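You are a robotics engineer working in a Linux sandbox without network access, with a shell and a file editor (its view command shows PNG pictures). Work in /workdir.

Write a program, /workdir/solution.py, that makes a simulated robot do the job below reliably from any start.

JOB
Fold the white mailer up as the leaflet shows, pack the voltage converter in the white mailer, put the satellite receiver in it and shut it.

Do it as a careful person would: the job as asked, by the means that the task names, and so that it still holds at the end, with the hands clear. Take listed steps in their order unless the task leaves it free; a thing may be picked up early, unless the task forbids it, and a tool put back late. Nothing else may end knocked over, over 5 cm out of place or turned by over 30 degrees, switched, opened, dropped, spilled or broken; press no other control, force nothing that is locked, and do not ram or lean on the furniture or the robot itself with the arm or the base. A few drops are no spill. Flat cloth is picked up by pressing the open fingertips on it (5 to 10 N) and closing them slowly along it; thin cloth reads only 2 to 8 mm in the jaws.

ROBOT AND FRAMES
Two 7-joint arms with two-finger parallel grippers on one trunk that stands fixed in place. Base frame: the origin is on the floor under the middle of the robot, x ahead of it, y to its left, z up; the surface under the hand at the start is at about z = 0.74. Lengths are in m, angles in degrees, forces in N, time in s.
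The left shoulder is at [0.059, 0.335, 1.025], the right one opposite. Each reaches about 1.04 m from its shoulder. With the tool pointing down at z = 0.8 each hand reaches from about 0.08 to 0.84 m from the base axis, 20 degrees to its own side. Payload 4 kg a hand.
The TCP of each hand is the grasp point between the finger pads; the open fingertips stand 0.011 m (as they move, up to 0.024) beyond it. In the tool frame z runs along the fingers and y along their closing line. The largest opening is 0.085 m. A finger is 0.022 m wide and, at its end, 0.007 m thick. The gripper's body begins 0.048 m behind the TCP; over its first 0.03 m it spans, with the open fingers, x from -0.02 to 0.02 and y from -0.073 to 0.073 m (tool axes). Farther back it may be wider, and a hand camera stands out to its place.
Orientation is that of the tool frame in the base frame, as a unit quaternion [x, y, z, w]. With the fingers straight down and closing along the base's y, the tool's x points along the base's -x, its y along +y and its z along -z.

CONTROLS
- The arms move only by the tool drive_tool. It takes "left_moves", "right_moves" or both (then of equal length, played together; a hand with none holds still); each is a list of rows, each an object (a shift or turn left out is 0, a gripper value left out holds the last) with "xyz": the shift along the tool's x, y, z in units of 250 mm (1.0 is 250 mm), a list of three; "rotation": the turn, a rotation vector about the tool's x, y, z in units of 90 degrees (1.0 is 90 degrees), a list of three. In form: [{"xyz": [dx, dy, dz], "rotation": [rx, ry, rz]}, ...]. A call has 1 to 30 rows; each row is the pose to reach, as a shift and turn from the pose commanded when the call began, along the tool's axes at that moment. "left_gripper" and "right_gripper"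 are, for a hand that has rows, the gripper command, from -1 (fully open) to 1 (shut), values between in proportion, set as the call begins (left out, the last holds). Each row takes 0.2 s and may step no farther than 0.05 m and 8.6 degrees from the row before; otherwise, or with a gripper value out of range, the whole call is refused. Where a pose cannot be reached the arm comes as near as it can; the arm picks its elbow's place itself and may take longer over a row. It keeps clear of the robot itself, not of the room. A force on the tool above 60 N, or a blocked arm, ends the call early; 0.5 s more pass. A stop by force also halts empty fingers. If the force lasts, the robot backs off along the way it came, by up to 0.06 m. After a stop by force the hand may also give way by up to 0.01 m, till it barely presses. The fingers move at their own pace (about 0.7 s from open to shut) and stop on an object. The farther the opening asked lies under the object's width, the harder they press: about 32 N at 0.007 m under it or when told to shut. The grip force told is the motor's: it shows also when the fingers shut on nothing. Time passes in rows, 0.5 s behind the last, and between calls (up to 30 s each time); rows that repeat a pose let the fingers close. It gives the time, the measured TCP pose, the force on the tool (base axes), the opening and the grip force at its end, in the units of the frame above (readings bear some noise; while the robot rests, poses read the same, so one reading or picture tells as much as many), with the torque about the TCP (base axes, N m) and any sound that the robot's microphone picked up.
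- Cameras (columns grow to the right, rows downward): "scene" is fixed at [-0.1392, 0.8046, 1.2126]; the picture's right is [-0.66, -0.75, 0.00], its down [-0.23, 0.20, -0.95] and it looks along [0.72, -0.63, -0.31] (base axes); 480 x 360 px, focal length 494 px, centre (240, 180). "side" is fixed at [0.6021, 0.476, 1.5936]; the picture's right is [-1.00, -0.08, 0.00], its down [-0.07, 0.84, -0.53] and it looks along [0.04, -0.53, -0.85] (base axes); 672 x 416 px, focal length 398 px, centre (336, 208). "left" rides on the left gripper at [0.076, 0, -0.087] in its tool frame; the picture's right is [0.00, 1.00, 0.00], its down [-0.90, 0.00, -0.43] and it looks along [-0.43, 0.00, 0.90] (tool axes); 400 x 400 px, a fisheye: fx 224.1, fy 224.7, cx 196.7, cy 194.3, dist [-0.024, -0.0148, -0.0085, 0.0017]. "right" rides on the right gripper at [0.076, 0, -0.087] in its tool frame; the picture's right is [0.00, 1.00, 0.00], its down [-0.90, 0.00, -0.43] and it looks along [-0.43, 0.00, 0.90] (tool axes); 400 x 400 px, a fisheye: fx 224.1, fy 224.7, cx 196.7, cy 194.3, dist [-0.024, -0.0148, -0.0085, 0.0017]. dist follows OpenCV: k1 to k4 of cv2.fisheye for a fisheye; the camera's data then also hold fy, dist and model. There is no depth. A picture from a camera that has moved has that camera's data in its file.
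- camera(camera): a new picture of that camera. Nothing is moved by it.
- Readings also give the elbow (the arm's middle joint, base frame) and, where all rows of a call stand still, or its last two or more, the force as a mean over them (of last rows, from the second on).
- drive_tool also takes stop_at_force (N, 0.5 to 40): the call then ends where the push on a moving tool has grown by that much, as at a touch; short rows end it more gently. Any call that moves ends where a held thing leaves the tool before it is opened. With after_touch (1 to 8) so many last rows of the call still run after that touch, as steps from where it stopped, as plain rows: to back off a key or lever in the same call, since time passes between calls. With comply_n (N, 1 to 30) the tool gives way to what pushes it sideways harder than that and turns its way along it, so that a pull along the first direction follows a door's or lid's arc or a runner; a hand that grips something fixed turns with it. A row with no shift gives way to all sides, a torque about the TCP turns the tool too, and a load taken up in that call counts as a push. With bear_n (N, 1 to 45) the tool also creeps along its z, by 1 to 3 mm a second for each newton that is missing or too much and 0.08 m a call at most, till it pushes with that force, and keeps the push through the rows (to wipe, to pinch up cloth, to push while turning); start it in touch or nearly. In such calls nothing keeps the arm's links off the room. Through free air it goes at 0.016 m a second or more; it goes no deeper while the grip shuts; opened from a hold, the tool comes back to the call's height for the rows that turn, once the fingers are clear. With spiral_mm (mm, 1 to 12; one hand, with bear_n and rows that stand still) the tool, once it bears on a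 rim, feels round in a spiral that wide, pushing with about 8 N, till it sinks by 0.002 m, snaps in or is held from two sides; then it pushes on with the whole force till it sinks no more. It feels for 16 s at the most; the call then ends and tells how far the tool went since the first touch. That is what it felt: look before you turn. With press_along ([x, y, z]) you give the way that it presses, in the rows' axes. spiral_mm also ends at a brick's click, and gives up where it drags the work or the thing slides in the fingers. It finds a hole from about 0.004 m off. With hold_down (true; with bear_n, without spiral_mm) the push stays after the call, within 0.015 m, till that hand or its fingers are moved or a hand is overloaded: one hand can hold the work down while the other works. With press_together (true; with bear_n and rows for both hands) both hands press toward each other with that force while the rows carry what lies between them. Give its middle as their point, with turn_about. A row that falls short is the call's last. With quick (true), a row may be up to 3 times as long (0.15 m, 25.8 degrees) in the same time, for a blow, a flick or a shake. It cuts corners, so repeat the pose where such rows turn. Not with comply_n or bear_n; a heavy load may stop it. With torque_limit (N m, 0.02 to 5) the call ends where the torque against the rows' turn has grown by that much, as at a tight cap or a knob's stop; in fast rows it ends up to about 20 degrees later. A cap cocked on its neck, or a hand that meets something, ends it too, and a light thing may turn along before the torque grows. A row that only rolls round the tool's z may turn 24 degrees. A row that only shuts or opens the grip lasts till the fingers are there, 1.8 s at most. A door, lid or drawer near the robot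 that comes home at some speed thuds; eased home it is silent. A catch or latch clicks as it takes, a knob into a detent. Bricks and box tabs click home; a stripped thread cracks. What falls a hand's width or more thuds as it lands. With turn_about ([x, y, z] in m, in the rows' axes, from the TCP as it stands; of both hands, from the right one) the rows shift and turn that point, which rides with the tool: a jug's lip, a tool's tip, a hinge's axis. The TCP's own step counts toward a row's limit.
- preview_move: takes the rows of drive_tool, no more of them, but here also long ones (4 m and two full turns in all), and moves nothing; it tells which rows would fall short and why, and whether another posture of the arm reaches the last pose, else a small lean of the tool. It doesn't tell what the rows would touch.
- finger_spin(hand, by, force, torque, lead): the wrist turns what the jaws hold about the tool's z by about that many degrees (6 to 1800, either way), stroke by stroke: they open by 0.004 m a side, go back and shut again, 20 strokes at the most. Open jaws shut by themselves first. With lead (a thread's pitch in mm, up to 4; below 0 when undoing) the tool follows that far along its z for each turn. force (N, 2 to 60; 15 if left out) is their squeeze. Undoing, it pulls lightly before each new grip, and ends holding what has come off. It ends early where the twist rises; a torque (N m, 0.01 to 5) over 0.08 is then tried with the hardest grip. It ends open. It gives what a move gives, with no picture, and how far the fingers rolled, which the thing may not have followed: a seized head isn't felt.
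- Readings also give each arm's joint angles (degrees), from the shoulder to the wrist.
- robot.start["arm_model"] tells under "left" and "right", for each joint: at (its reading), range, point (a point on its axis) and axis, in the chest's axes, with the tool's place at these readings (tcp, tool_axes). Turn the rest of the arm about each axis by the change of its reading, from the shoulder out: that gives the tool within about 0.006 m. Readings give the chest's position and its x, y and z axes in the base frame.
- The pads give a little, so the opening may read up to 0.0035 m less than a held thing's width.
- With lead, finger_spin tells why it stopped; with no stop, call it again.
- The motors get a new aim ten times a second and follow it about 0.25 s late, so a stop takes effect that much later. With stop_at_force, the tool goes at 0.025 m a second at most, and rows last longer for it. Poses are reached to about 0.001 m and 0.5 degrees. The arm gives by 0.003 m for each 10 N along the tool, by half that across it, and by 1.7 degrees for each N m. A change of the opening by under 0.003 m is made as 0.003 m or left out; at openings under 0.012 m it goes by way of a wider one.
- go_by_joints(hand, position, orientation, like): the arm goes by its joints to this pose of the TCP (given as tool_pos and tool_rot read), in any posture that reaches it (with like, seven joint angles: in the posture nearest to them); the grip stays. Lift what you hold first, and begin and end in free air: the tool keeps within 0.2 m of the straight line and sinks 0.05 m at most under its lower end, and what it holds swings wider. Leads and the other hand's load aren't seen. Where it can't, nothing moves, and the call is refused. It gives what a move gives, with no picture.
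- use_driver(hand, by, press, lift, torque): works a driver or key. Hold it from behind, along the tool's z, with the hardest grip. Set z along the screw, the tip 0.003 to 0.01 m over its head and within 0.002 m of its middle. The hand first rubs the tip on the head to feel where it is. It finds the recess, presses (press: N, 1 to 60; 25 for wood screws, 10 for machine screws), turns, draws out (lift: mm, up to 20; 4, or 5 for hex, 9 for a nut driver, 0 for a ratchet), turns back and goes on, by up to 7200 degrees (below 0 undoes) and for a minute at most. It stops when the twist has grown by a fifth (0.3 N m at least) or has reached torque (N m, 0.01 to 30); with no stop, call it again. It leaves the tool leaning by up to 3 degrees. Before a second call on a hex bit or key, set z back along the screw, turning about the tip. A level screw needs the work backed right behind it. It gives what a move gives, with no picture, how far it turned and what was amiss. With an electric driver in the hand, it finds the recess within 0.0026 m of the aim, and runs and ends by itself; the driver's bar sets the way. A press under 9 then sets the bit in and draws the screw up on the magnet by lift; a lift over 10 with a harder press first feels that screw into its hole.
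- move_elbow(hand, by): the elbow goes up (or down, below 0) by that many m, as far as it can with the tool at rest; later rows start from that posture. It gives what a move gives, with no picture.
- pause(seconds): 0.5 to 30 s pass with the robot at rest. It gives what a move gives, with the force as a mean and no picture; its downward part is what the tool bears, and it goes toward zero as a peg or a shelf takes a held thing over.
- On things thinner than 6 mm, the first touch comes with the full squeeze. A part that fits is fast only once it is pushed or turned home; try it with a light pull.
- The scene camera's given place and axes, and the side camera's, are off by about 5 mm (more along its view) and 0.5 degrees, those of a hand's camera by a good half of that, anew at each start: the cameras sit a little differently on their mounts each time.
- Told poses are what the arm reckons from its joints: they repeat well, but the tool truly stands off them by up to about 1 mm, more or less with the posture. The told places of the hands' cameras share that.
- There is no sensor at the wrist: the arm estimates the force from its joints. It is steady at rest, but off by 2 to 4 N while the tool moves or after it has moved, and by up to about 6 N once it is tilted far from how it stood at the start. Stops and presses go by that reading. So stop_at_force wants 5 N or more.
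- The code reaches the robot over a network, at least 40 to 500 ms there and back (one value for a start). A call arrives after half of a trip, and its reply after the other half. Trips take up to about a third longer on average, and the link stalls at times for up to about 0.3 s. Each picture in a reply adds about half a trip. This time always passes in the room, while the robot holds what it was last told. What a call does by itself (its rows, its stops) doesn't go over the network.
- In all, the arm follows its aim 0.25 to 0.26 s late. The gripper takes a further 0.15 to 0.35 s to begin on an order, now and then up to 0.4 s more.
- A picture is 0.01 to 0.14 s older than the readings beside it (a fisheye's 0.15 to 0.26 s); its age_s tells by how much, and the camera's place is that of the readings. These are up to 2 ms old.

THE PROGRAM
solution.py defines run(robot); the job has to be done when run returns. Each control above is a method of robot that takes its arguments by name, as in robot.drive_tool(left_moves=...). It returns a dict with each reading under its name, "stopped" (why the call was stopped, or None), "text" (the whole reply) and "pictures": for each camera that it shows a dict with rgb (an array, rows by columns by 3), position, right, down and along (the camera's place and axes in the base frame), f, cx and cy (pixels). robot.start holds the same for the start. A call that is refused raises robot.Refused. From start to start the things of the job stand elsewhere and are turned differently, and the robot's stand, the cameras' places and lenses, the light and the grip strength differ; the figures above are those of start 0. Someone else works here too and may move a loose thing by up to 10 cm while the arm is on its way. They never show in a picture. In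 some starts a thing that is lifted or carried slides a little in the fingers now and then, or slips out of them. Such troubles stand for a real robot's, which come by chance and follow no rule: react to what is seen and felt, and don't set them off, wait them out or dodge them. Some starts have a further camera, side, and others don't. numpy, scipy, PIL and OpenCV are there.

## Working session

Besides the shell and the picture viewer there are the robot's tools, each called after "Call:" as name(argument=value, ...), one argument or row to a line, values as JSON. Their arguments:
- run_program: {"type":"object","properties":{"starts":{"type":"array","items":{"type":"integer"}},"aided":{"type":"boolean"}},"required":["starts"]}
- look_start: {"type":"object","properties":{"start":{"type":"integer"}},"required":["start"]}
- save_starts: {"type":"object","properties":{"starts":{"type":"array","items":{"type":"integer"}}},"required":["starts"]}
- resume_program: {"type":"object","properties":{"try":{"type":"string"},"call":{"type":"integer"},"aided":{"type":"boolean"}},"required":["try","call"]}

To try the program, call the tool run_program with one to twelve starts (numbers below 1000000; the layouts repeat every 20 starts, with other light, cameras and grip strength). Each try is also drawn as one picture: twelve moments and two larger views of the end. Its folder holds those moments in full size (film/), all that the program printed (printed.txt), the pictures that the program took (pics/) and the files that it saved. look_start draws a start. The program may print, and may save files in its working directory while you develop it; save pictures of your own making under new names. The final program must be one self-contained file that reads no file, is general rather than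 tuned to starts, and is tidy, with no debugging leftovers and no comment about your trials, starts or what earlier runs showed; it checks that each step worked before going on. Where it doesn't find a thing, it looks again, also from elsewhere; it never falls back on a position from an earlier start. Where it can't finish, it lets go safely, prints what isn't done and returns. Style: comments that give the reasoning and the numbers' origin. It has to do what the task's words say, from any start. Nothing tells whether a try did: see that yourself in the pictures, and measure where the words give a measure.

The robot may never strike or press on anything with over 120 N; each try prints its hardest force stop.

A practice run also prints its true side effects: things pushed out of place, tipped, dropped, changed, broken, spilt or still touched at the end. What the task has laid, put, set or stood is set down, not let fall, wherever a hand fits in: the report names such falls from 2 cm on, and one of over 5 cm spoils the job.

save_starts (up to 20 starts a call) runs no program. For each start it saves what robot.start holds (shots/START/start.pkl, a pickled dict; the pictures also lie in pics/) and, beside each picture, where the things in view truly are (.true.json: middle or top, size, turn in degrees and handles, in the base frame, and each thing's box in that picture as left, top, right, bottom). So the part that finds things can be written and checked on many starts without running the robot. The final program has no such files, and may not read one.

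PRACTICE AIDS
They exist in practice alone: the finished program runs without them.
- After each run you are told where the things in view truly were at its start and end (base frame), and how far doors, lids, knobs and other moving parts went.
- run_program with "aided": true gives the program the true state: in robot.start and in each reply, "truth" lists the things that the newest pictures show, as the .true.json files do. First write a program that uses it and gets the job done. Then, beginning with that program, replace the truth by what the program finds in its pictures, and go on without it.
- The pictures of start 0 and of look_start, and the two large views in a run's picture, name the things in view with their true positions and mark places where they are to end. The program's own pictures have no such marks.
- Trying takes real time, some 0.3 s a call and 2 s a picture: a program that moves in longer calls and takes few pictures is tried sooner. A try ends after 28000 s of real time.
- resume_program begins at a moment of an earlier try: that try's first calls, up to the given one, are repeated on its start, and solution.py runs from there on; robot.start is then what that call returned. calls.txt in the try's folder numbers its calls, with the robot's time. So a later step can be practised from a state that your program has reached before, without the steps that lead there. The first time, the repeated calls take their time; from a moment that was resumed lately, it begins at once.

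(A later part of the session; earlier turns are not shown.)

```bash
cd /workdir; cat src/g_job.py; cat src/z_dev.py
```

```text
POSTURES = {'left': [-10, 10, -30, 110, 15, 45, 135], 'right': [20, 10, -25, 100, 30, 50, 100]}
BAND, BLANK, FRONT, UPRIGHT = (245, -60, 60), (150, -60, 295), (150, -140, 0), (150, -60, 200)


def overview(hand, place):
    return hand.at(170, 50, 290, fwd=28, roll=20, place=place)


def look(rig):
    """Finds the mailer anew with both cameras; from higher up if it is not seen from home."""
    lost = False
    for _ in range(5):
        for hand in rig.hands:
            hand.fly(overview(hand, rig.box) if lost else home(hand))
        rig.play()
        rig.views = [rig.view(hand) for hand in rig.hands]
        box, support = find_place(rig.views, rig.box, rig.angles)
        note(None, f'look {support:.0f} {_err(box)} before')
        steady, lost = box.near(rig.box, 15, 6) and not lost, support < 60
        if not lost:
            rig.box = box
            if steady:
                return
    raise Upset('the mailer is not to be seen')


def glance(rig, hand):
    """Makes sure, with the free hand's camera, that the mailer did not move before it was held."""
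    box, support = fit_place([rig.view(hand)], rig.box, rig.angles)
    note(None, f'glance {support:.0f} {_err(box)} before')
    if support > 40 and box.near(rig.box, 10, 5):
        rig.box = box
    elif support > 40 or rig.tries == 0:
        raise Upset('the mailer has moved')


def judge(rig, *options):
    """Notes which of these settings of the hinges the last look shows, and gives its number."""
    best = likeliest(rig.views, rig.box, rig.angles, options)
    rig.angles.update(best)
    note(None, f'judge {best} {np.sort(DBG[-1])[-1] - np.sort(DBG[-1])[-2]:.0f}')
    return options.index(best)


def bring(rig, *room):
    """Slides the mailer, while its side walls lie flat, to where there is this room around it."""
    goal = rig.ground.spot(*room)
    for _ in range(4):
        if rig.box.near(goal, 14, 3):
            break
        drag(rig, rig.box.toward(goal, 1.1))
        look(rig)
    note(None, f'goal {goal.x:.3f} {goal.y:.3f}')


def station(rig, y):
    return Place(rig.ground.spot(UPRIGHT).x, y, -90)


def shift(rig, hand, y):
    """Slides the box by a finished side wall, unless it is near enough to this station."""
    if not rig.box.near(station(rig, y), 20, 4):
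        take_wall(hand, station(rig, y), 0)
        leave_wall(hand, 0)
        look(rig)


def find_mailer(rig):
    spot = SQUARE.shifted(*[(0, 0), (0, 110), (-80, 40), (80, 40)][rig.tries % 4])
    for hand in rig.hands:
        hand.go_like(overview(hand, spot), POSTURES[hand.name])
    views = [rig.view(hand) for hand in rig.hands]
    box, support = fit_place(views, rough_place(views, spot, {}, 250, range(-180, 180, 6)), {})
    note(None, f'survey {support:.0f} {_err(box)}')
    if support < 120:
        raise Upset('the mailer is not to be seen')
    rig.box, rig.ground = box, Ground(views, box)


def calibrate(rig):
    bring(rig, BAND, BLANK, FRONT)
    views = []
    for key in ((130, -10, 200, 0, 0, 170), (150, 60, 170, 0, 0, 90), (150, -20, 200, 0, 10, 10)):
        for hand in rig.hands:
            hand.fly(hand.at(*key))
        rig.play()
        views += [rig.view(hand) for hand in rig.hands]
    box, mounts, spread = fit_mounts(views, find_place(views[-2:], rig.box, {})[0], rig.mounts)
    note(None, f'calibrated {spread:.2f} {_err(box)}')
    if spread > 0.9:
        raise Upset('the pictures of the mailer do not agree')
    rig.box, rig.mounts = box, mounts


def stands(rig, wall, least):
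    judge(rig, *[{wall: angle} for angle in range(0, 91, 3)])
    return rig.angles[wall] >= least


def fold_front(rig):
    bring(rig, BAND, BLANK, FRONT)
    hold_flat(rig.left, 25, 30, 35)
    glance(rig, rig.right)
    front_wall(rig)
    let_go(rig.left)


def fold_back(rig, top, hold):
    bring(rig, BAND, BLANK)
    hold_flat(rig.left, *hold)
    glance(rig, rig.right)
    back_wall(rig, top)
    let_go(rig.left)


def fold_ears(rig, hand):
    holder = rig.other(hand)
    bring(rig, BAND, UPRIGHT)
    hold_flat(holder, *((20, 0, 35) if holder is rig.left else (40, 0, 10)))
    glance(rig, hand)
    for wall in ('back', 'front'):
        if not rig.angles.get(f'{hand.name} {wall} ear'):
            ear(hand, wall)
    let_go(holder, 110)


def are_folded(rig, *names):
    return all([judge(rig, {name: 0}, {name: 90}) for name in names])


def side_states(hand):
    """A side wall flat, sprung back from being raised, and rolled over the ears."""
    states = [{f'{hand.name} {part}': angle for part, angle in zip(('outer', 'top', 'inner'), angles)}
              for angles in ((0, 0, 0), (46, 22, 5), (90, 90, 90))]
    states[2].update(front=90, back=90)
    return states


def fold_side(rig, hand):
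    holder, (_, raised, rolled) = rig.other(hand), side_states(hand)
    outer = rig.angles.get(hand.name + ' outer', 0)
    if outer < 90:
        rig.clicks = 0
    if hand is rig.left:
        take_wall(holder, station(rig, 0.03), 8, 0, 30, 10)
    elif outer == 0:
        bring(rig, BAND, UPRIGHT)
        hold_flat(holder, 40, 0, 10)
    glance(rig, hand)
    if outer == 0:
        rig.angles.update(raised)
        raise_side(hand)
    if hand is rig.right:
        if outer == 0:
            let_go(holder, 110)
        hold_ears(holder)
    rig.angles.update(rolled)
    if outer < 90:
        roll_side(hand)
    else:
        hand.grip(35).fly(hand.at(80, -20, 125, fwd=8)).go()
        hand.plan([hand.at(80, 0, 75, fwd=8), hand.at(80, 0, 26, fwd=8)], 15).go()
    squeeze_side(hand)
    latch_side(hand)
    if hand is rig.right:
        let_go(holder, 110)
    else:
        leave_wall(holder, 8)


def is_latched(rig, hand):
    return judge(rig, *side_states(hand)) == 2 and rig.clicks >= 2


def pack(rig, name, u, tilt):
    hand, width = rig.right, DEVICES[name][1]
    shift(rig, hand, 0.03)
    hand.grip(width + 22).fly(hand.at(230, -20, 240, roll=30)).go()
    pick(hand, name)
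    hand.fly(hand.at(190, -15, 52, fwd=10, tip=fingertip(width))).go()
    note(hand, 'carried ' + dev_err(name, Place(*hand.pose[0][:2], -90)))
    rig.view(hand)
    rig.box, support = find_place([rig.view(rig.left)], rig.box, rig.angles)
    rig.left.fly(aside(rig.left)).go()
    lay_in(hand, name, u, tilt)
    hand.go_like(home(hand), [20, 30, -20, 85, 15, 65, 130])


def fold_wing(rig, hand):
    holder = rig.other(hand)
    take_wall(holder, station(rig, 0.03 if hand is rig.left else 0.14), 6)
    hand.fly(home(hand)).go()
    glance(rig, hand)
    wing(hand)
    hand.fly(aside(hand))
    leave_wall(holder, 6)


def fold_flap(rig):
    take_wall(rig.left, station(rig, 0.14), 6)
    glance(rig, rig.right)
    tuck_flap(rig)
    rig.right.fly(aside(rig.right))
    leave_wall(rig.left, 6)


def shut(rig):
    if rig.angles.get('lid', 0) < 10:
        shift(rig, rig.left, 0.07)
    shut_lid(rig)


def is_shut(rig):
    ajar = [dict(lid=lid, flap=flap) for lid in range(0, 73, 8) for flap in (-40, 0, 30, 56, 90, 120)]
    return judge(rig, dict(lid=91, flap=88), *ajar) == 0


def back_off(rig):
    """Sets down or lets go of what is held and takes the hands straight up, a holding one last."""
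    rig.quick = False
    for hand in rig.hands:
        hand.queue = []
    for hand in sorted(rig.hands, key=lambda hand: hand.load):
        carrying, hand.carrying = hand.carrying, False
        if carrying and hand.width > 40:
            p, R = hand.aim
            hand.feel((p - Z * hand.where(fingertip(hand.width))[2] / 1000, R))
        if hand.width > 2 and hand.reading('grasp_force') > 5:
            hand.grip(min(hand.width + 10, 85)).wait(3).go()
        height = hand.where()[2]
        if height < 220:
            hand.lift(15, 8).lift(225 - height).go()


def achieve(rig, work, done):
    """Does a step and looks at the result, up to four times."""
    trouble = 'it does not look right'
    for rig.tries in range(4):
        try:
            work()
            if not done:
                return
        except Upset as upset:
            trouble = upset
            note(None, f'UPSET {upset}'[:150])
            back_off(rig)
        if rig.ground:
            look(rig)
        if done and done():
            return
        note(None, 'RETRY')
    raise Upset(trouble)


def steps(rig):
    left, right = rig.hands
    yield 'find the mailer', lambda: find_mailer(rig), None
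    yield 'measure it', lambda: calibrate(rig), None
    yield 'fold up the front wall', lambda: fold_front(rig), lambda: stands(rig, 'front', 54)
    yield 'raise the back wall', lambda: fold_back(rig, 100, (20, -25, 35)), lambda: stands(rig, 'back', 24)
    yield 'crease it', lambda: fold_back(rig, 146, (190, -10, 20)), lambda: stands(rig, 'back', 54)
    for hand in (right, left):
        yield (f'fold in the {hand.name} ears', lambda hand=hand: fold_ears(rig, hand),
               lambda hand=hand: are_folded(rig, f'{hand.name} back ear', f'{hand.name} front ear'))
    for hand in (right, left):
        yield f'lock the {hand.name} side wall', lambda hand=hand: fold_side(rig, hand), lambda hand=hand: is_latched(rig, hand)
    for name, u, tilt in (('voltage converter', -37, 13), ('satellite receiver', 36, -12)):
        yield (f'pack the {name}', lambda name=name, u=u, tilt=tilt: pack(rig, name, u, tilt),
               lambda u=u: lies_in(rig.views, rig.box, u))
    for hand in (left, right):
        yield (f'fold in the {hand.name} wing', lambda hand=hand: fold_wing(rig, hand),
               lambda hand=hand: are_folded(rig, hand.name + ' wing'))
    yield 'fold the tuck flap', lambda: fold_flap(rig), lambda: judge(rig, dict(flap=0), dict(flap=25), dict(flap=56)) == 2
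    yield 'shut the lid', lambda: shut(rig), lambda: is_shut(rig)


def run(robot):
    rig = Rig(robot)
    to_do = list(steps(rig))
    try:
        while to_do:
            note(None, '== ' + to_do[0][0])
            achieve(rig, *to_do[0][1:])
            del to_do[0]
        print('The mailer is folded, packed and shut.')
    except Upset as upset:
        print(f'Stopped: {upset}. Not done: ' + ', '.join(what for what, *_ in to_do) + '.')


# ---------------------------------------------------------------- development only
import builtins, pickle, os, time, traceback
_log = open('log.txt', 'w')
def print(*a, **k): builtins.print(*a, file=_log, flush=True)
DEV = {'truth': {}, 'n': 0, 'views': 0, 'el': 0}
def _see(reply):
    for t in reply.get('truth') or []: DEV['truth'][t['name']] = dict(t, n=DEV['n'])
_REF = {'front wall': (0, -54), 'back wall': (0, 54), 'right outer wall': (93.4, 0), 'left outer wall': (-93.4, 0)}
_FLAT = {'front wall': (0, -84.3), 'back wall': (0, 84.5), 'lid': (0, 167), 'tuck flap': (0, 246.7)}
for _n, _s in (('right', 1), ('left', -1)):
    _FLAT.update({_n + ' outer wall': (_s * 123.8, 0), _n + ' wall top': (_s * 157.6, 0), _n + ' inner wall': (_s * 191, 0)})
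def truebox():
    a = []; b = []; y0 = None
    for t in DEV['truth'].values():
        if t['n'] != DEV['n']: continue
        n = t['name'][13:]
        if t['name'] == 'white mailer': a.append((0, 0)); b.append(t['centre'][:2]); y0 = t['yaw']
        if n in _REF: a.append(_REF[n]); b.append(t['pivot'][:2])
        if n in _FLAT and abs(t['centre'][2] - 0.7415) < 0.0015: a.append(_FLAT[n]); b.append(t['centre'][:2])
    if not a or (len(a) < 3 and y0 is None): return None
    a = np.array(a) / 1000; b = np.array(b); A = a - a.mean(0); B = b - b.mean(0)
    y = np.degrees(np.arctan2((A[:, 0] * B[:, 1] - A[:, 1] * B[:, 0]).sum(), (A * B).sum())) if len(a) > 2 else y0
    return Place(*(b.mean(0) - rot(Z, y)[:2, :2] @ a.mean(0)), y)
def _err(B):
    T = truebox()
    return '' if T is None else f"d=({B.local(T.origin)[0]:.1f},{B.local(T.origin)[1]:.1f},{wrap(T.yaw - B.yaw):.1f})"
_shown = {}
def _angles():
    out = []
    for t in DEV['truth'].values():
        if 'now' in t and abs(t['now'] - _shown.get(t['name'], 0)) > 2.5:
            _shown[t['name']] = t['now']; out.append(''.join(w[0] for w in t['name'].split()[2:]).upper() + f"={t['now']:.0f}")
    m = DEV['truth'].get('white mailer')
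    if m and m['tilt']: out.append(f"tilt{m['tilt']}")
    return ' '.join(out)
def note(hand, text, tip=SHUT):
    rig = DEV['rig']; s = f"[{DEV['n']}/{DEV['views'] - 1}] {rig.reply['time_s']:.0f}s {text}"
    if hand:
        f = rig.box.axes.T @ hand.reading('ft_force') * [hand.side, 1, 1]
        s += f" {hand.name[0].upper()}({','.join(f'{x:.1f}' for x in hand.where(tip))}) F({','.join(f'{x:.0f}' for x in f)}) w{hand.width:.1f} o{rig.other(hand).load:.0f}"
    print(s, _err(rig.box), _angles())
_call, _view, _run, _init, _true = Rig.call, Rig.view, run, Rig.__init__, Rig.true_up
def call(self, control, **k):
    before = {n: np.array(t['centre']) for n, t in DEV['truth'].items() if n in ('white mailer', *DEVICES)}
    _call(self, control, **k); DEV['n'] += 1; _see(self.reply); r = self.reply
    for n, c in before.items():
        t = DEV['truth'][n]; d = np.linalg.norm(np.array(t['centre']) - c)
        if t['n'] != DEV['n'] or d < 0.012: continue
        if n == 'white mailer' and min(np.linalg.norm(self.box.origin[:2] - t['centre'][:2]), np.linalg.norm(sum(h.pose[0][:2] for h in self.hands) / 2 - t['centre'][:2])) < 0.02: continue
        if n != 'white mailer' and (min(np.linalg.norm(h.pose[0] - t['centre']) for h in self.hands) < 0.03 or np.linalg.norm(self.box.origin[:2] - t['centre'][:2]) < 0.06): continue
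        print(f"  MOVED [{DEV['n']}] {n} {c} -> {t['centre']} {t['yaw']} hands {r['left_tool_pos']} {r['right_tool_pos']}")
    if r['stopped']: print(f"  STOP [{DEV['n']}]", r['stopped'][:160], r['left_ft_force'], r['right_ft_force'])
    for l in r['text'].split('\n'):
        if 'out of reach' in l or 'short by' in l or l.startswith('heard'): print(f"  > [{DEV['n']}]", l[:200], *([r['left_joint angles'], r['right_joint angles']] if 'heard' not in l else []))
    if r['right_elbow'][1] < min(-0.37, DEV['el'] - 0.005) and DEV['n'] > 2: DEV['el'] = r['right_elbow'][1]; print(f"  ELBOW [{DEV['n']}]", r['right_elbow'])
    if control != 'drive_tool' and VERBOSE: print(f"  {control} [{DEV['n']}] {r['time_s']}", np.round(r['left_joint angles']).tolist(), np.round(r['right_joint angles']).tolist(), r['right_elbow'])
    pickle.dump(dict(box=(self.box.x, self.box.y, self.box.yaw), angles=self.angles, mounts=[self.mounts[h] for h in self.hands], aims=[h.aim for h in self.hands], q=[r['left_joint angles'], r['right_joint angles']], F=[r['left_ft_force'], r['right_ft_force']], n=DEV['n']), DEV['trace']); DEV['trace'].flush()
def view(self, hand):
    class Spy:
        def camera(_, **k):
            r = robot.camera(**k); DEV['n'] += 1; _see(r); return r
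    robot, self.robot = self.robot, Spy()
    try: v = _view(self, hand)
    finally: self.robot = robot
    T = truebox()
    pickle.dump(dict(picture=v.picture, mount=self.mounts[hand], hand=hand.name, box=(self.box.x, self.box.y, self.box.yaw), angles=dict(self.angles), true=T and (T.x, T.y, T.yaw), truth=DEV['truth'], n=DEV['n']), open(f"view{DEV['views']:02d}.pkl", 'wb'))
    DEV['views'] += 1
    return v
def true_up(self, hands):
    for h in hands:
        e = np.linalg.norm(h.pose[0] - h.aim[0]) * 1000, np.degrees(np.linalg.norm(turn_between(h.pose[1], h.aim[1])))
        if e[0] > 2 or e[1] > 0.85: print(f"  OFF [{DEV['n']}] {h.name} {e[0]:.1f} mm {e[1]:.1f} deg")
    _true(self, hands)
def init(self, robot):
    _init(self, robot); DEV['rig'] = self; DEV['trace'] = open('trace.pkl', 'wb'); _see(robot.start)
Rig.call, Rig.view, Rig.__init__, Rig.true_up = call, view, init, true_up
def dev_err(name, P):
    t = DEV['truth'][name]; q = P.local(np.array(t['centre']))
    return f"e=({q[0]:.0f},{q[1]:.0f},{q[2]:.0f},{wrap(t['yaw'] - 90 - P.yaw, 180):.0f})"
def run(robot):
    try: _run(robot)
    except Exception: print(traceback.format_exc()[-700:])
    note(None, 'END')
USE_TRUTH = True
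VERBOSE = False
```

```bash
cd /workdir; cat src/c_arm.py; cat src/f_pack.py
```

```text
class Upset(Exception):
    """A step went otherwise than planned."""


def finger_reach(width):
    """How far the fingertips stand beyond the TCP, in mm: they swing on links of 37 by 44 mm."""
    return 11 + np.sqrt(37 ** 2 + 44 ** 2 - (37 - (85.3 - width) / 2) ** 2) - 44


def fingertip(width=0, finger=0):
    """In the tool's axes: the gripping edge of one fingertip (+1 or -1), or the middle between them."""
    return np.array([0, finger * width / 2, finger_reach(width)])


SHUT = fingertip()
DOWNWARD = np.array([-Y, -X, -Z]).T
SQUARE = Place(0.46, 0.085, -90)


class Hand:
    """One arm. Poses are written for the right hand in the mailer's axes, and mirrored for the left."""

    def __init__(self, rig, name, side):
        self.rig, self.name, self.side = rig, name, side
        self.queue, self.opening, self.carrying = [], None, False
        self.aim = self.pose

    def reading(self, key):
        return np.array(self.rig.reply[f'{self.name}_{key}'])

    @property
    def pose(self):
        return self.reading('tool_pos'), Rotation.from_quat(self.reading('tool_rot')).as_matrix()

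    @property
    def width(self):
        return 1000 * self.reading('grip_width')

    @property
    def load(self):
        return self.reading('ft_force')[2]

    def at(self, u, v, z, out=0, fwd=0, roll=0, yaw=0, tip=SHUT, place=None):
        """The pose with the point tip of the tool at (u, v, z). The wrist leans outward by out and
        toward the robot by fwd; the camera faces the robot at roll 0, and the other hand at 90."""
        place = place or self.rig.box
        mirror, own = np.array([self.side, 1, 1]), np.array([1, self.side, 1])
        R = rot(Z, yaw) @ rot(X, fwd) @ rot(Y, out) @ rot(Z, -roll) @ DOWNWARD
        R = place.axes @ (mirror[:, None] * R * own)
        return place.base(mirror * [u, v, z]) - R @ (own * tip) / 1000, R

    def where(self, tip=SHUT):
        p, R = self.pose
        return self.rig.box.local(p + R @ (tip * [1, self.side, 1]) / 1000) * [self.side, 1, 1]

    @property
    def last(self):
        return self.queue[-1] if self.queue else self.aim

    def grip(self, width):
        self.opening = width
        return self

    def plan(self, poses, step=40):
        """Queues straight moves through the poses, at most step mm and 8 degrees to a row."""
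        for p, R in poses:
            p0, R0 = self.last
            turn = turn_between(R0, R)
            n = max(1, int(np.ceil(max(np.linalg.norm(p - p0) * 1000 / step, np.degrees(np.linalg.norm(turn)) / 8) - 1e-6)))
            self.queue += [(p0 + (p - p0) * k / n, R0 @ Rotation.from_rotvec(turn * k / n).as_matrix())
                           for k in range(1, n + 1)]
        return self

    def wait(self, rows):
        return self.plan([self.last] * rows)

    def lift(self, mm, step=30):
        p, R = self.last
        return self.plan([(p + Z * mm / 1000, R)], step)

    def bearing(self, R):
        """The roll of an orientation, counted the way round that the last joint can take."""
        x = swing(R[:, 2], -Z).apply(R[:, 0])
        return wrap(np.degrees(np.arctan2(x[1] * self.side, -x[0])) - 120) + 120

    def fly(self, *poses):
        """Queues quick rows through free air."""
        for p, R in poses:
            p0, R0 = self.last
            lean = swing(R0[:, 2], R[:, 2])
            roll = np.degrees(turn_between(lean.as_matrix() @ R0, R)[2])
            wanted = (self.bearing(R) - self.bearing(R0)) * self.side
            roll = wanted + wrap(roll - wanted)
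            n = 1 + int(max(np.linalg.norm(p - p0) / 0.05, np.hypot(np.degrees(lean.magnitude()), roll) / 16))
            self.queue += [(p0 + (p - p0) * k / n, (lean ** (k / n)).as_matrix() @ R0 @ rot(Z, roll * k / n))
                           for k in range(1, n + 1)]
        self.rig.quick = True
        return self

    def go(self):
        self.rig.play()

    def feel(self, pose):
        """Moves slowly toward a pose and tells whether something was touched on the way."""
        self.go()
        self.plan([pose], 5)
        return self.rig.play(stop_at_force=10)

    def go_like(self, pose, joints):
        """Goes through free air by the joints, which also settles where the elbow is."""
        p, R = pose
        try:
            self.rig.call('go_by_joints', hand=self.name, position=p.tolist(),
                          orientation=Rotation.from_matrix(R).as_quat().tolist(), like=[float(q) for q in joints])
        except Upset:
            self.fly(pose).go()
        else:
            self.aim = pose
            self.rig.true_up([self])


def swing(a, b):
    """The shortest turn from direction a to b."""
    axis = np.cross(a, b)
    size = np.linalg.norm(axis)
    return Rotation.from_rotvec(axis / max(size, 1e-9) * np.arctan2(size, a @ b))


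class Rig:
    """The robot, with what is known of the mailer."""

    def __init__(self, robot):
        self.robot, self.reply = robot, robot.start
        self.left, self.right = self.hands = Hand(self, 'left', -1), Hand(self, 'right', 1)
        self.quick, self.clicks = False, 0
        self.mounts = {hand: np.zeros(6) for hand in self.hands}
        self.box, self.angles = SQUARE, {}
        self.ground, self.views, self.tries = None, [], 0

    def other(self, hand):
        return self.left if hand is self.right else self.right

    def call(self, control, **arguments):
        try:
            self.reply = getattr(self.robot, control)(**arguments)
        except self.robot.Refused as refusal:
            raise Upset(f'a move was refused: {refusal}')
        self.clicks += sum(line.count('click') for line in self.reply['text'].splitlines() if line.startswith('heard'))

    def play(self, **options):
        """Plays both hands' queues together. Tells whether they ended at an awaited touch."""
        quick, self.quick = self.quick, False
        while any(hand.queue for hand in self.hands):
            n = min(30, max(len(hand.queue) for hand in self.hands))
            arguments, moving = {'quick': True} if quick else dict(options), {}
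            for hand in self.hands:
                if not hand.queue:
                    continue
                poses, (p0, R0) = (hand.queue + [hand.last] * n)[:n], hand.aim
                arguments[hand.name + '_moves'] = [
                    {'xyz': (R0.T @ (p - p0) / 0.25).tolist(), 'rotation': (turn_between(R0, R) / (np.pi / 2)).tolist()}
                    for p, R in poses]
                if hand.opening is not None:
                    arguments[hand.name + '_gripper'], hand.opening = 1 - 2 * hand.opening / 85, None
                moving[hand] = poses
            self.call('drive_tool', **arguments)
            stopped = self.reply['stopped']
            # Fingers that slide off a wall count as having lost a load; that is no reason to give up.
            halted = stopped and ('left the tool' not in stopped or any(hand.carrying for hand in self.hands))
            for hand, poses in moving.items():
                rest, hand.queue, hand.aim = hand.queue, [], hand.pose if stopped else poses[-1]
                if not stopped:
                    hand.queue = rest[n:]
                elif not halted:
                    hand.plan(rest[np.argmin([np.linalg.norm(p - hand.aim[0]) for p, _ in poses]):], 20)
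            if halted and not options:
                raise Upset(stopped)
            if halted:
                return True
            if quick and not any(hand.queue for hand in self.hands):
                self.true_up(moving)
        return False

    def true_up(self, hands):
        """In free air the hand is where it was told to be; if it is not, the count of the aim has slipped."""
        for hand in hands:
            (p, R), aim = hand.pose, hand.aim
            if np.linalg.norm(p - aim[0]) > 0.002 or np.linalg.norm(turn_between(R, aim[1])) > 0.015:
                hand.aim = p, R
                hand.plan([aim])
        self.play()

    def view(self, hand):
        picture = self.robot.camera(camera=hand.name)['pictures'][hand.name]
        view = View(picture, self.mounts[hand], hand)
        view.gauge(self.box)
        return view


def elbow_in(hand, pose):
    """Joint angles like those that reach this pose with the elbow leaning inward."""
    (x, y, _), R = pose
    heading = np.degrees(np.arctan2(y + 0.335, x - 0.12))
    return [heading + 20, 35, 30, 100, -12, 45, 190 - hand.bearing(R) - heading]


def facing(thing):
    return Place(thing.x, thing.y, wrap(thing.yaw + 185, 180) - 185)


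def find_device(hand, name):
    for x, y in ((0.52, -0.24), (0.66, -0.24), (0.42, -0.24), (0.58, -0.33)):
        spot = Place(x, y, -90)
        pose = hand.at(0, 0, 280, roll=30, place=spot)
        hand.go_like(pose, elbow_in(hand, pose))
        thing = spot_devices(hand.rig.view(hand), spot, 330, 26).get(name)
        if thing:
            return facing(thing)
    raise Upset(f'the {name} is not to be seen')


def pick(hand, name):
    """Takes a device across its width, with the fingertips 5 mm above its underside."""
    width = DEVICES[name][1]
    tip, thing = fingertip(width), find_device(hand, name)
    for _ in range(3):
        pose = hand.at(0, 30, 120, fwd=10, tip=tip, place=thing)
        hand.go_like(pose, elbow_in(hand, pose))
        guess, thing = thing, spot_devices(hand.rig.view(hand), thing, 170, 26).get(name)
        if not thing:
            raise Upset(f'the {name} is no longer where it was')
        thing = facing(thing)
        if thing.near(guess, 25, 20):
            break
    note(None, 'device ' + dev_err(name, thing))
    hand.plan([hand.at(0, 0, z, fwd=10, tip=tip, place=thing) for z in (60, 36)], 30)
    hand.feel(hand.at(0, 0, -4, fwd=10, tip=tip, place=thing))
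    ground = hand.where(fingertip(hand.width))[2] - 2
    note(hand, f'felt {ground:.1f}', fingertip(hand.width))
    if ground > 18:
        raise Upset(f'a finger came down on the {name}')
    hand.plan([hand.at(0, 0, max(ground, 0) + 6, fwd=10, tip=tip, place=thing)], 5).go()
    hand.grip(0).wait(1).go()
    note(hand, 'gripped')
    if abs(hand.width - width) > 3:
        raise Upset(f'the fingers missed the {name}')
    hand.carrying = True
    hand.plan([hand.at(0, 0, 52, fwd=10, tip=tip, place=thing)], 20).go()


def lay_in(hand, name, u, tilt):
    rig, width = hand.rig, DEVICES[name][1]
    tip = fingertip(width)

    def at(part, v, z):
        p, R = hand.at(u * part, v, z, fwd=10, tip=tip)
        R = rig.box.axes @ rot(Y, tilt) @ rig.box.axes.T @ R
        return rig.box.base([u * part, v, z]) - R @ tip / 1000, R

    z = 9 + width / 2 * sind(abs(tilt))
    hand.plan([hand.at(180, -12, 92, fwd=10, tip=tip), hand.at(100, -12, 92, fwd=10, tip=tip), at(0.6, -8, 92)])
    hand.plan([at(0.7, -2, 60), at(1, 3, 35), at(1, 3, z + 4), at(1, 3, z)], 20).go()
    note(hand, 'set ' + dev_err(name, rig.box), tip)
    if abs(hand.width - width) > 3:
        raise Upset(f'the {name} slipped out')
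    hand.carrying = False
    hand.grip(width + 5).wait(2).go()
    hand.plan([at(0.95, 3, 35), at(0.7, -2, 60), at(0.6, -8, 110), hand.at(120, -30, 160, fwd=10, tip=tip)], 30).go()


def lies_in(views, box, u):
    """A device's label and rim stand out from the box's plain floor."""
    contrasts = []
    for view in views:
        light = np.log(view.colours(box.base(grid(30, 1)[:, 8:-8] + [u, 3, 21])).sum(-1) + 10)
        contrasts.append((cv2.GaussianBlur(light, (0, 0), 1) - cv2.GaussianBlur(light, (0, 0), 5)).std())
    note(None, f'contrast {np.round(contrasts, 3)}')
    return max(contrasts) > 0.03
```

```bash
cd /workdir; cat src/b_vis.py src/d_look.py; cat lg.sh rs.py ed.py t26.py; ls runs | tail -15
```

```text
def tint(rgb):
    """Blue against red: low on the wood, whether lit or shaded, and high on white or grey."""
    return np.log((rgb[..., 2] + 4) / (rgb[..., 0] + 4))


def grid(half, cell):
    """Points (u, v, 0) of a square top view; u grows with the column and v with the row."""
    u, v = np.meshgrid(*[np.arange(-half, half + cell / 2, cell)] * 2)
    return np.stack([u, v, 0 * u], -1)


class View:
    """One picture of a hand's fisheye camera."""

    def __init__(self, picture, mount, hand=None):
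        self.picture, self.hand = picture, hand
        self.rgb = np.asarray(picture['rgb'], np.float32)
        self.eye, self.axes = self.camera(mount)

    def camera(self, mount):
        """The camera's place, given its mount's error: a shift (mm) and a turn (degrees) in its own axes."""
        axes = Rotation.from_matrix(np.array([self.picture[k] for k in ('right', 'down', 'along')]).T)
        return (self.picture['position'] + axes.apply(mount[:3] / 1000),
                (axes * Rotation.from_rotvec(np.radians(mount[3:]))).as_matrix())

    def rays(self, points):
        return unit((points - self.eye) @ self.axes)

    def colours(self, points):
        """What the picture shows at a 2D array of points (base frame); black where it has nothing."""
        p, d = self.picture, self.rays(points)
        off = np.arccos(np.clip(d[..., 2], -1, 1))
        bent = off * (1 + sum(k * off ** (2 * i + 2) for i, k in enumerate(p['dist'])))
        scale = np.where(off < np.radians(56), bent / np.maximum(np.sin(off), 1e-9), 1e3)
        return cv2.remap(self.rgb, np.float32(p['cx'] + p['f'] * d[..., 0] * scale),
                         np.float32(p['cy'] + p['fy'] * d[..., 1] * scale), cv2.INTER_LINEAR)

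    def onto(self, points, z=TABLE):
        """Where the lines of sight through these points meet the level z."""
        d = points - self.eye
        return self.eye + d * (z - self.eye[2]) / np.minimum(d[..., 2:], -0.01)

    def gauge(self, place):
        """Takes the wood's tint and brightness from around a place."""
        rgb = self.colours(place.base(grid(330, 10))).reshape(-1, 3)
        rgb = rgb[rgb[:, 0] > 0.4 * np.percentile(rgb[:, 0], 90)]
        self.wood = np.percentile(tint(rgb), 25)
        self.bright = np.median(rgb[tint(rgb) < self.wood + 0.1, 0])

    def kinds(self, rgb):
        """1 for white, -1 for wood, 0 for what is too dark to tell."""
        return np.where(tint(rgb) > self.wood + 0.28, 1, -1) * (rgb[..., 0] > 0.4 * self.bright)

    def card(self, points):
        """From 1 for card to -1 for wood; 0 for the black fingers. Card that faces down is lit by the
        table and takes on its tint, but is then far darker."""
        rgb = self.colours(points)
        light = rgb[..., 0] / self.bright
        return np.clip((tint(rgb) - self.wood - 0.2 * np.log(light + 0.01) - 0.24) / 0.07, -1, 1) * (light > 0.25)


def faces(view, place, shape):
    """The face that each panel turns to the camera. Only the faces are white: cut edges are brown."""
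    eye = place.local(view.eye)
    return {name: corners + normal * np.sign((eye - corners[0]) @ normal) * CARD / 2
            for name, (corners, normal) in shape.items()}


def shadows(view, place, shape):
    """Each panel's outline as the camera sees it against the table, in the place's axes."""
    return {name: place.local(view.onto(place.base(corners)))[:, :2] for name, corners in faces(view, place, shape).items()}


def stencil(outlines, half, cell):
    mask = np.zeros((int(2 * half / cell) + 1,) * 2, np.uint8)
    for outline in outlines:
        cv2.fillPoly(mask, [np.int32(np.round((np.clip(outline, -5000, 5000) + half) / cell * 16))], 1, shift=4)
    return mask


def rough_place(views, guess, angles, reach, turns):
    """Slides the mailer's silhouette over the top views: card inside it, wood in a band around it."""
    cell, half = 5, 300
    shape, sure, best = folded(angles), settled(angles), (-np.inf, guess)
    for turn in turns:
        place, match = guess.shifted(0, 0, turn), 0
        for view in views:
            outlines = shadows(view, place, shape)
            inside = stencil([outlines[name] for name in outlines if name in sure], half, cell)
            band = cv2.dilate(inside, np.ones((9, 9), np.uint8)) > stencil(outlines.values(), half, cell)
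            match += cv2.matchTemplate(np.float32(view.card(place.base(grid(half + reach, cell)))),
                                       np.float32(inside / inside.sum() - band / band.sum()), cv2.TM_CCORR)
        _, score, _, (column, row) = cv2.minMaxLoc(match)
        if score > best[0]:
            best = score, place.shifted(column * cell - reach, row * cell - reach)
    return best[1]


def find_edges(view, place, shape, reach):
    """Looks across the silhouette every 4 mm, up to reach mm either way, for the step from card to
    wood. Gives each step's ray and the edge it belongs to, and how many spots were looked at."""
    outlines = shadows(view, place, shape)
    half = 400
    mask = stencil(outlines.values(), half, 1)
    spots, normals, edges, names = [], [], [], []
    for name, corners in faces(view, place, shape).items():
        outline = outlines[name]
        sense = np.sign(cv2.contourArea(np.float32(outline), True))
        for i in range(len(outline)):
            a, b = outline[i - 1], outline[i]
            length = np.linalg.norm(b - a)
            for s in np.arange(3, min(length, 500) - 2, 4):
                spots.append(a + (b - a) * s / length)
                normals.append(sense * np.array([b[1] - a[1], a[0] - b[0]]) / length)
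                edges.append((corners[i - 1], corners[i]) if sense > 0 else (corners[i], corners[i - 1]))
                names.append(name)
    spots, normals, edges, names = map(np.array, (spots, normals, edges, names))
    outer = np.abs(spots).max(1) < half - 12
    for gap in (2, 5, 8):
        column, row = np.clip(np.round(spots + gap * normals + half), 0, 2 * half).astype(int).T
        outer &= mask[row, column] == 0
    spots, normals, edges, names = spots[outer], normals[outer], edges[outer], names[outer]

    offsets = np.arange(-reach - 6, reach + 6.1, 0.5)
    across = spots[:, None] + offsets[:, None] * normals[:, None]
    rgb = view.colours(place.base(np.concatenate([across, 0 * across[..., :1]], -1)))
    means = cv2.blur(rgb, (7, 1))
    inside, outside = means[:, :-18], means[:, 18:]
    usable = (view.kinds(inside) != 0) & (view.kinds(outside) == -1)
    white = cv2.blur(np.clip((tint(rgb) - view.wood - 0.1) / 0.3, 0, 1), (9, 1))
    steps = (white[:, 5:-13] - white[:, 13:-5]) * usable
    rows, best = np.arange(len(spots)), steps.argmax(1)
    inside, outside = inside[rows, best], outside[rows, best]
    found = (steps[rows, best] > 0.35) & (tint(inside) - tint(outside) > 0.2)
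    # Blue beyond the wood's share of it is nil on the wood and mixes linearly across the blurred edge.
    share = outside[:, 2] / np.maximum(outside[:, 0], 1)
    window = rgb[rows[:, None], best[:, None] + np.arange(2, 17)]
    level = (window[..., 2] - share[:, None] * window[..., 0]) / np.maximum(inside[:, 2] - share * inside[:, 0], 1)[:, None]
    at = offsets[best + 2] + 0.5 * (np.clip(2 * level - 0.5, 0, 1).sum(1) - 0.5)
    points = spots + at[:, None] * normals
    rays = view.rays(place.base(np.c_[points, 0 * at]))
    return rays[found], edges[found], names[found], len(spots)


def misses(eye, axes, place, rays, edges):
    """By how many mm each ray passes outside its edge."""
    eye, rays = place.local(eye), rays @ axes.T @ place.axes
    a, b = edges[:, 0] - eye, edges[:, 1] - eye
    across = unit(np.cross(a, b))
    distance = np.linalg.norm(np.cross(a, unit(b - a)), axis=1) / np.maximum(np.linalg.norm(np.cross(rays, unit(b - a)), axis=1), 0.2)
    return distance * (across * rays).sum(1)


def settled(angles):
    """The panels whose place is sure: those lying flat, and the walls once a side wall holds them."""
    latched = angles.get('right inner', 0) > 45
    sure = {None}
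    for name, (parent, *_) in PANELS.items():
        walled = latched and name.split()[-1] in ('front', 'back', 'outer', 'top')
        if parent in sure and (walled or not angles.get(name)) and not (name == 'lid' and angles.get('back')):
            sure.add(name)
    return sure


def fit_place(views, place, angles, reaches=(14, 6, 3)):
    """Moves the model till its edges lie on those seen. Gives the place and the mm of edge that agree."""
    shape, sure = folded(angles), list(settled(angles) - {None})
    for reach in reaches:
        sightings = []
        for view in views:
            rays, edges, names, _ = find_edges(view, place, shape, reach)
            keep = np.isin(names, sure)
            sightings.append((view, rays[keep], edges[keep]))

        def errors(x):
            return np.concatenate([misses(view.eye, view.axes, place.shifted(*x), rays, edges)
                                   for view, rays, edges in sightings] + [x / 30])

        result = least_squares(errors, np.zeros(3), loss='soft_l1', f_scale=0.5)
        place = place.shifted(*result.x)
    normals = unit(result.jac[:-3, :2][np.abs(result.fun[:-3]) < 1.5])
    return place, 4 * np.linalg.eigvalsh(normals.T @ normals)[0]


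def find_place(views, guess, angles):
    """Tries the mailer where it was, and where its silhouette matches best within 130 mm."""
    rough = rough_place(views, guess, angles, 130, range(-40, 41, 5))
    rough = rough_place(views, rough, angles, 30, range(-6, 7, 3))
    return max((fit_place(views, start, angles) for start in (guess, rough)), key=lambda fit: fit[1])


def likeliest(views, place, angles, options):
    """Of several settings of the hinges, the one whose silhouette covers most card and least wood."""
    half, cell = 286, 2
    points, scores = grid(half, cell), np.zeros(len(options))
    for view in views:
        card = view.card(place.base(points)) * (np.abs(points[..., 0]) < 250)
        scores += [(card * stencil(shadows(view, place, folded(angles | option)).values(), half, cell)).sum()
                   for option in options]
    DBG.append(scores)
    return options[scores.argmax()]


def fit_mounts(views, place, mounts):
    """Finds how each camera truly sits on its hand, from views of the flat blank at several rolls."""
    shape, hands = folded({}), list(mounts)
    x = np.concatenate([mounts[hand] for hand in hands])
    for reach in (14, 6, 3):
        sightings = [(view, *find_edges(view, place, shape, reach)[:2]) for view in views]

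        def errors(y):
            found = [misses(*view.camera(y[4 + 6 * hands.index(view.hand):][:6]), place.shifted(*y[:3]), rays, edges) - y[3]
                     for view, rays, edges in sightings]
            return np.concatenate(found + [y[4:] / np.tile([1, 1, 2, 0.1, 0.1, 0.1], 2) * 0.5])

        result = least_squares(errors, np.r_[np.zeros(4), x], loss='soft_l1', f_scale=0.5)
        place, x = place.shifted(*result.x[:3]), result.x[4:]
        mounts = dict(zip(hands, x.reshape(2, 6)))
        for view in views:
            view.eye, view.axes = view.camera(mounts[view.hand])
    return place, mounts, np.median(np.abs(result.fun))


class Ground:
    """Where the table top is free, in cells of 5 mm around the spot that suits both arms best."""
    HALF, CELL = 450, 5

    def __init__(self, views, blank):
        points = SQUARE.base(grid(self.HALF, self.CELL))
        free = self.mask(blank, [c[:, :2] for c, _ in folded({}).values()], 15)
        for view in views:
            above_fingers = view.rays(points)[..., 1] < 0.07
            free |= (view.kinds(view.colours(points)) == -1) & above_fingers
        self.blocked = cv2.morphologyEx(1 - free, cv2.MORPH_OPEN, np.ones((3, 3), np.uint8))

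    def mask(self, place, outlines, margin=0):
        outlines = [SQUARE.local(place.base(np.c_[o, np.zeros(len(o))]))[:, :2] for o in outlines]
        return cv2.dilate(stencil(outlines, self.HALF, self.CELL), np.ones((2 * margin // self.CELL + 1,) * 2, np.uint8))

    def spot(self, *rectangles):
        """The free place nearest to the best one, for work that needs these (u, v from, v to) clear."""
        need = self.mask(SQUARE, [[(-u, a), (u, a), (u, b), (-u, b)] for u, a, b in rectangles])
        n = 24
        blocked = cv2.matchTemplate(np.float32(self.blocked), np.float32(need[n:-n, n:-n]), cv2.TM_CCORR)
        shifts = grid(n * self.CELL, self.CELL)
        cost = blocked * 3 + np.hypot(2 * shifts[..., 0], shifts[..., 1])
        return SQUARE.shifted(*shifts[np.unravel_index(cost.argmin(), cost.shape)][:2])


DEVICES = {'voltage converter': (74, 52), 'satellite receiver': (70, 48)}
LABEL = (51, 28)


def spot_devices(view, around, half, top):
    """name: place of each device in view whose top lies about top mm over the table. Its v is its long axis."""
    rgb = view.colours(around.base(grid(half, 1) + [0, 0, top]))
    light, groups = np.minimum(rgb[..., 0], rgb[..., 2]), []
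    for level in np.geomspace(25, 245, 30):
        for contour in cv2.findContours(np.uint8(light > level), cv2.RETR_LIST, cv2.CHAIN_APPROX_NONE)[0]:
            area = cv2.contourArea(contour, True)
            if not 900 < -area < 4500:
                continue
            middle, (a, b), turn = cv2.minAreaRect(contour)
            misfit = min(np.abs(np.subtract((max(a, b), min(a, b)), size)).max() for size in (LABEL, (72, 50)))
            if misfit < 6 and -area > 0.8 * a * b:
                group = next((g for g in groups if np.hypot(*np.subtract(g[0][:2], middle)) < 8), None)
                if group is None:
                    groups.append(group := [])
                group.append((*middle, turn + 90 * (a > b)))
    found = {}
    for group in sorted(groups, key=len):
        column, row, turn = np.array(group).T
        place = around.shifted(np.median(column) - half, np.median(row) - half, turn[0] + np.median(wrap(turn - turn[0], 180)))
        points = grid(32, 1) + [0, 0, top]
        rgb, u, v = view.colours(place.base(points)), np.abs(points[..., 0]), np.abs(points[..., 1])
        text, margin, case = (u < 8) & (v < 19), (u > 9) & (u < 13) & (v < 22), (u < 22) & ((u > 17) | (v > 28))
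        printed = rgb[text, 2].mean() / rgb[margin, 2].mean()
        green = np.log((rgb[..., 1] + 4) / (rgb[..., 0] + 4))
        blue = np.percentile(green[case], 70) - np.median(green[margin])
        DBG.append((place, len(group), printed, blue, np.median(tint(rgb[margin])) - view.wood))
        if printed < 0.98:
            found['satellite receiver' if blue > 0.17 else 'voltage converter'] = place
    return found
DBG = []
#!/bin/bash
# lg.sh RUN pattern
grep -E "$2" /workdir/runs/$1/log.txt | sed -E 's/the commanded pose is now the measured one//; s/approached as far as the arm can//; s/ d=\(/ (/g' | cut -c1-${3:-170}
# usage: python rs.py RUN N body.py  -> solution.py that resumes with the state after call N and runs body(rig)
import sys,pickle,subprocess,numpy as np
run,N,body=sys.argv[1],int(sys.argv[2]),sys.argv[3]
f=open(f'runs/{run}/trace.pkl','rb'); T=[]
try:
    while 1: T.append(pickle.load(f))
except EOFError: pass
t=next((t for t in T if t['n']>N),T[-1])
try: model=pickle.load(open(f'runs/{run}/model.pkl','rb'))
except Exception: model=pickle.load(open('shots/4/start.pkl','rb'))['arm_model']
s=f'''
def _run(robot):
    DEV['n']={N}
    robot.start.setdefault('arm_model',{model!r})
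    rig=Rig(robot); rig.box=Place(*{tuple(map(float,t['box']))}); rig.angles={ {k:float(v) for k,v in t['angles'].items()} }
    for h,m,a in zip(rig.hands,{[m.tolist() for m in t['mounts']]},{[[a.tolist() for a in x] for x in t['aims']]}):
        rig.mounts[h]=np.array(m); h.aim=np.array(a[0]),np.array(a[1])
    body(rig)
'''
open('/tmp/extra.py','w').write(s+open(body).read()); subprocess.run(['./mk.sh','/tmp/extra.py'])
def sub(f,*pairs):
    s=open('/workdir/src/'+f).read()
    for a,b in zip(pairs[::2],pairs[1::2]):
        assert s.count(a)==1,(f,a,s.count(a)); s=s.replace(a,b)
    open('/workdir/src/'+f,'w').write(s)
from vt import *
run=sys.argv[1]; ims=[]
for i in sys.argv[2:]:
    v,d=lv(run,int(i)); im=np.uint8(v.rgb).copy(); cv2.putText(im,i,(5,20),0,0.7,(255,255,0),2); ims.append(im)
sheet(ims,'a.png',4)
064_start30
065_start23
066_start23
067_start26
068_start26
069_start40
069_start41
069_start42
069_start45
069_start49
069_start51
069_start52
069_start54
069_start55
069_start56
```

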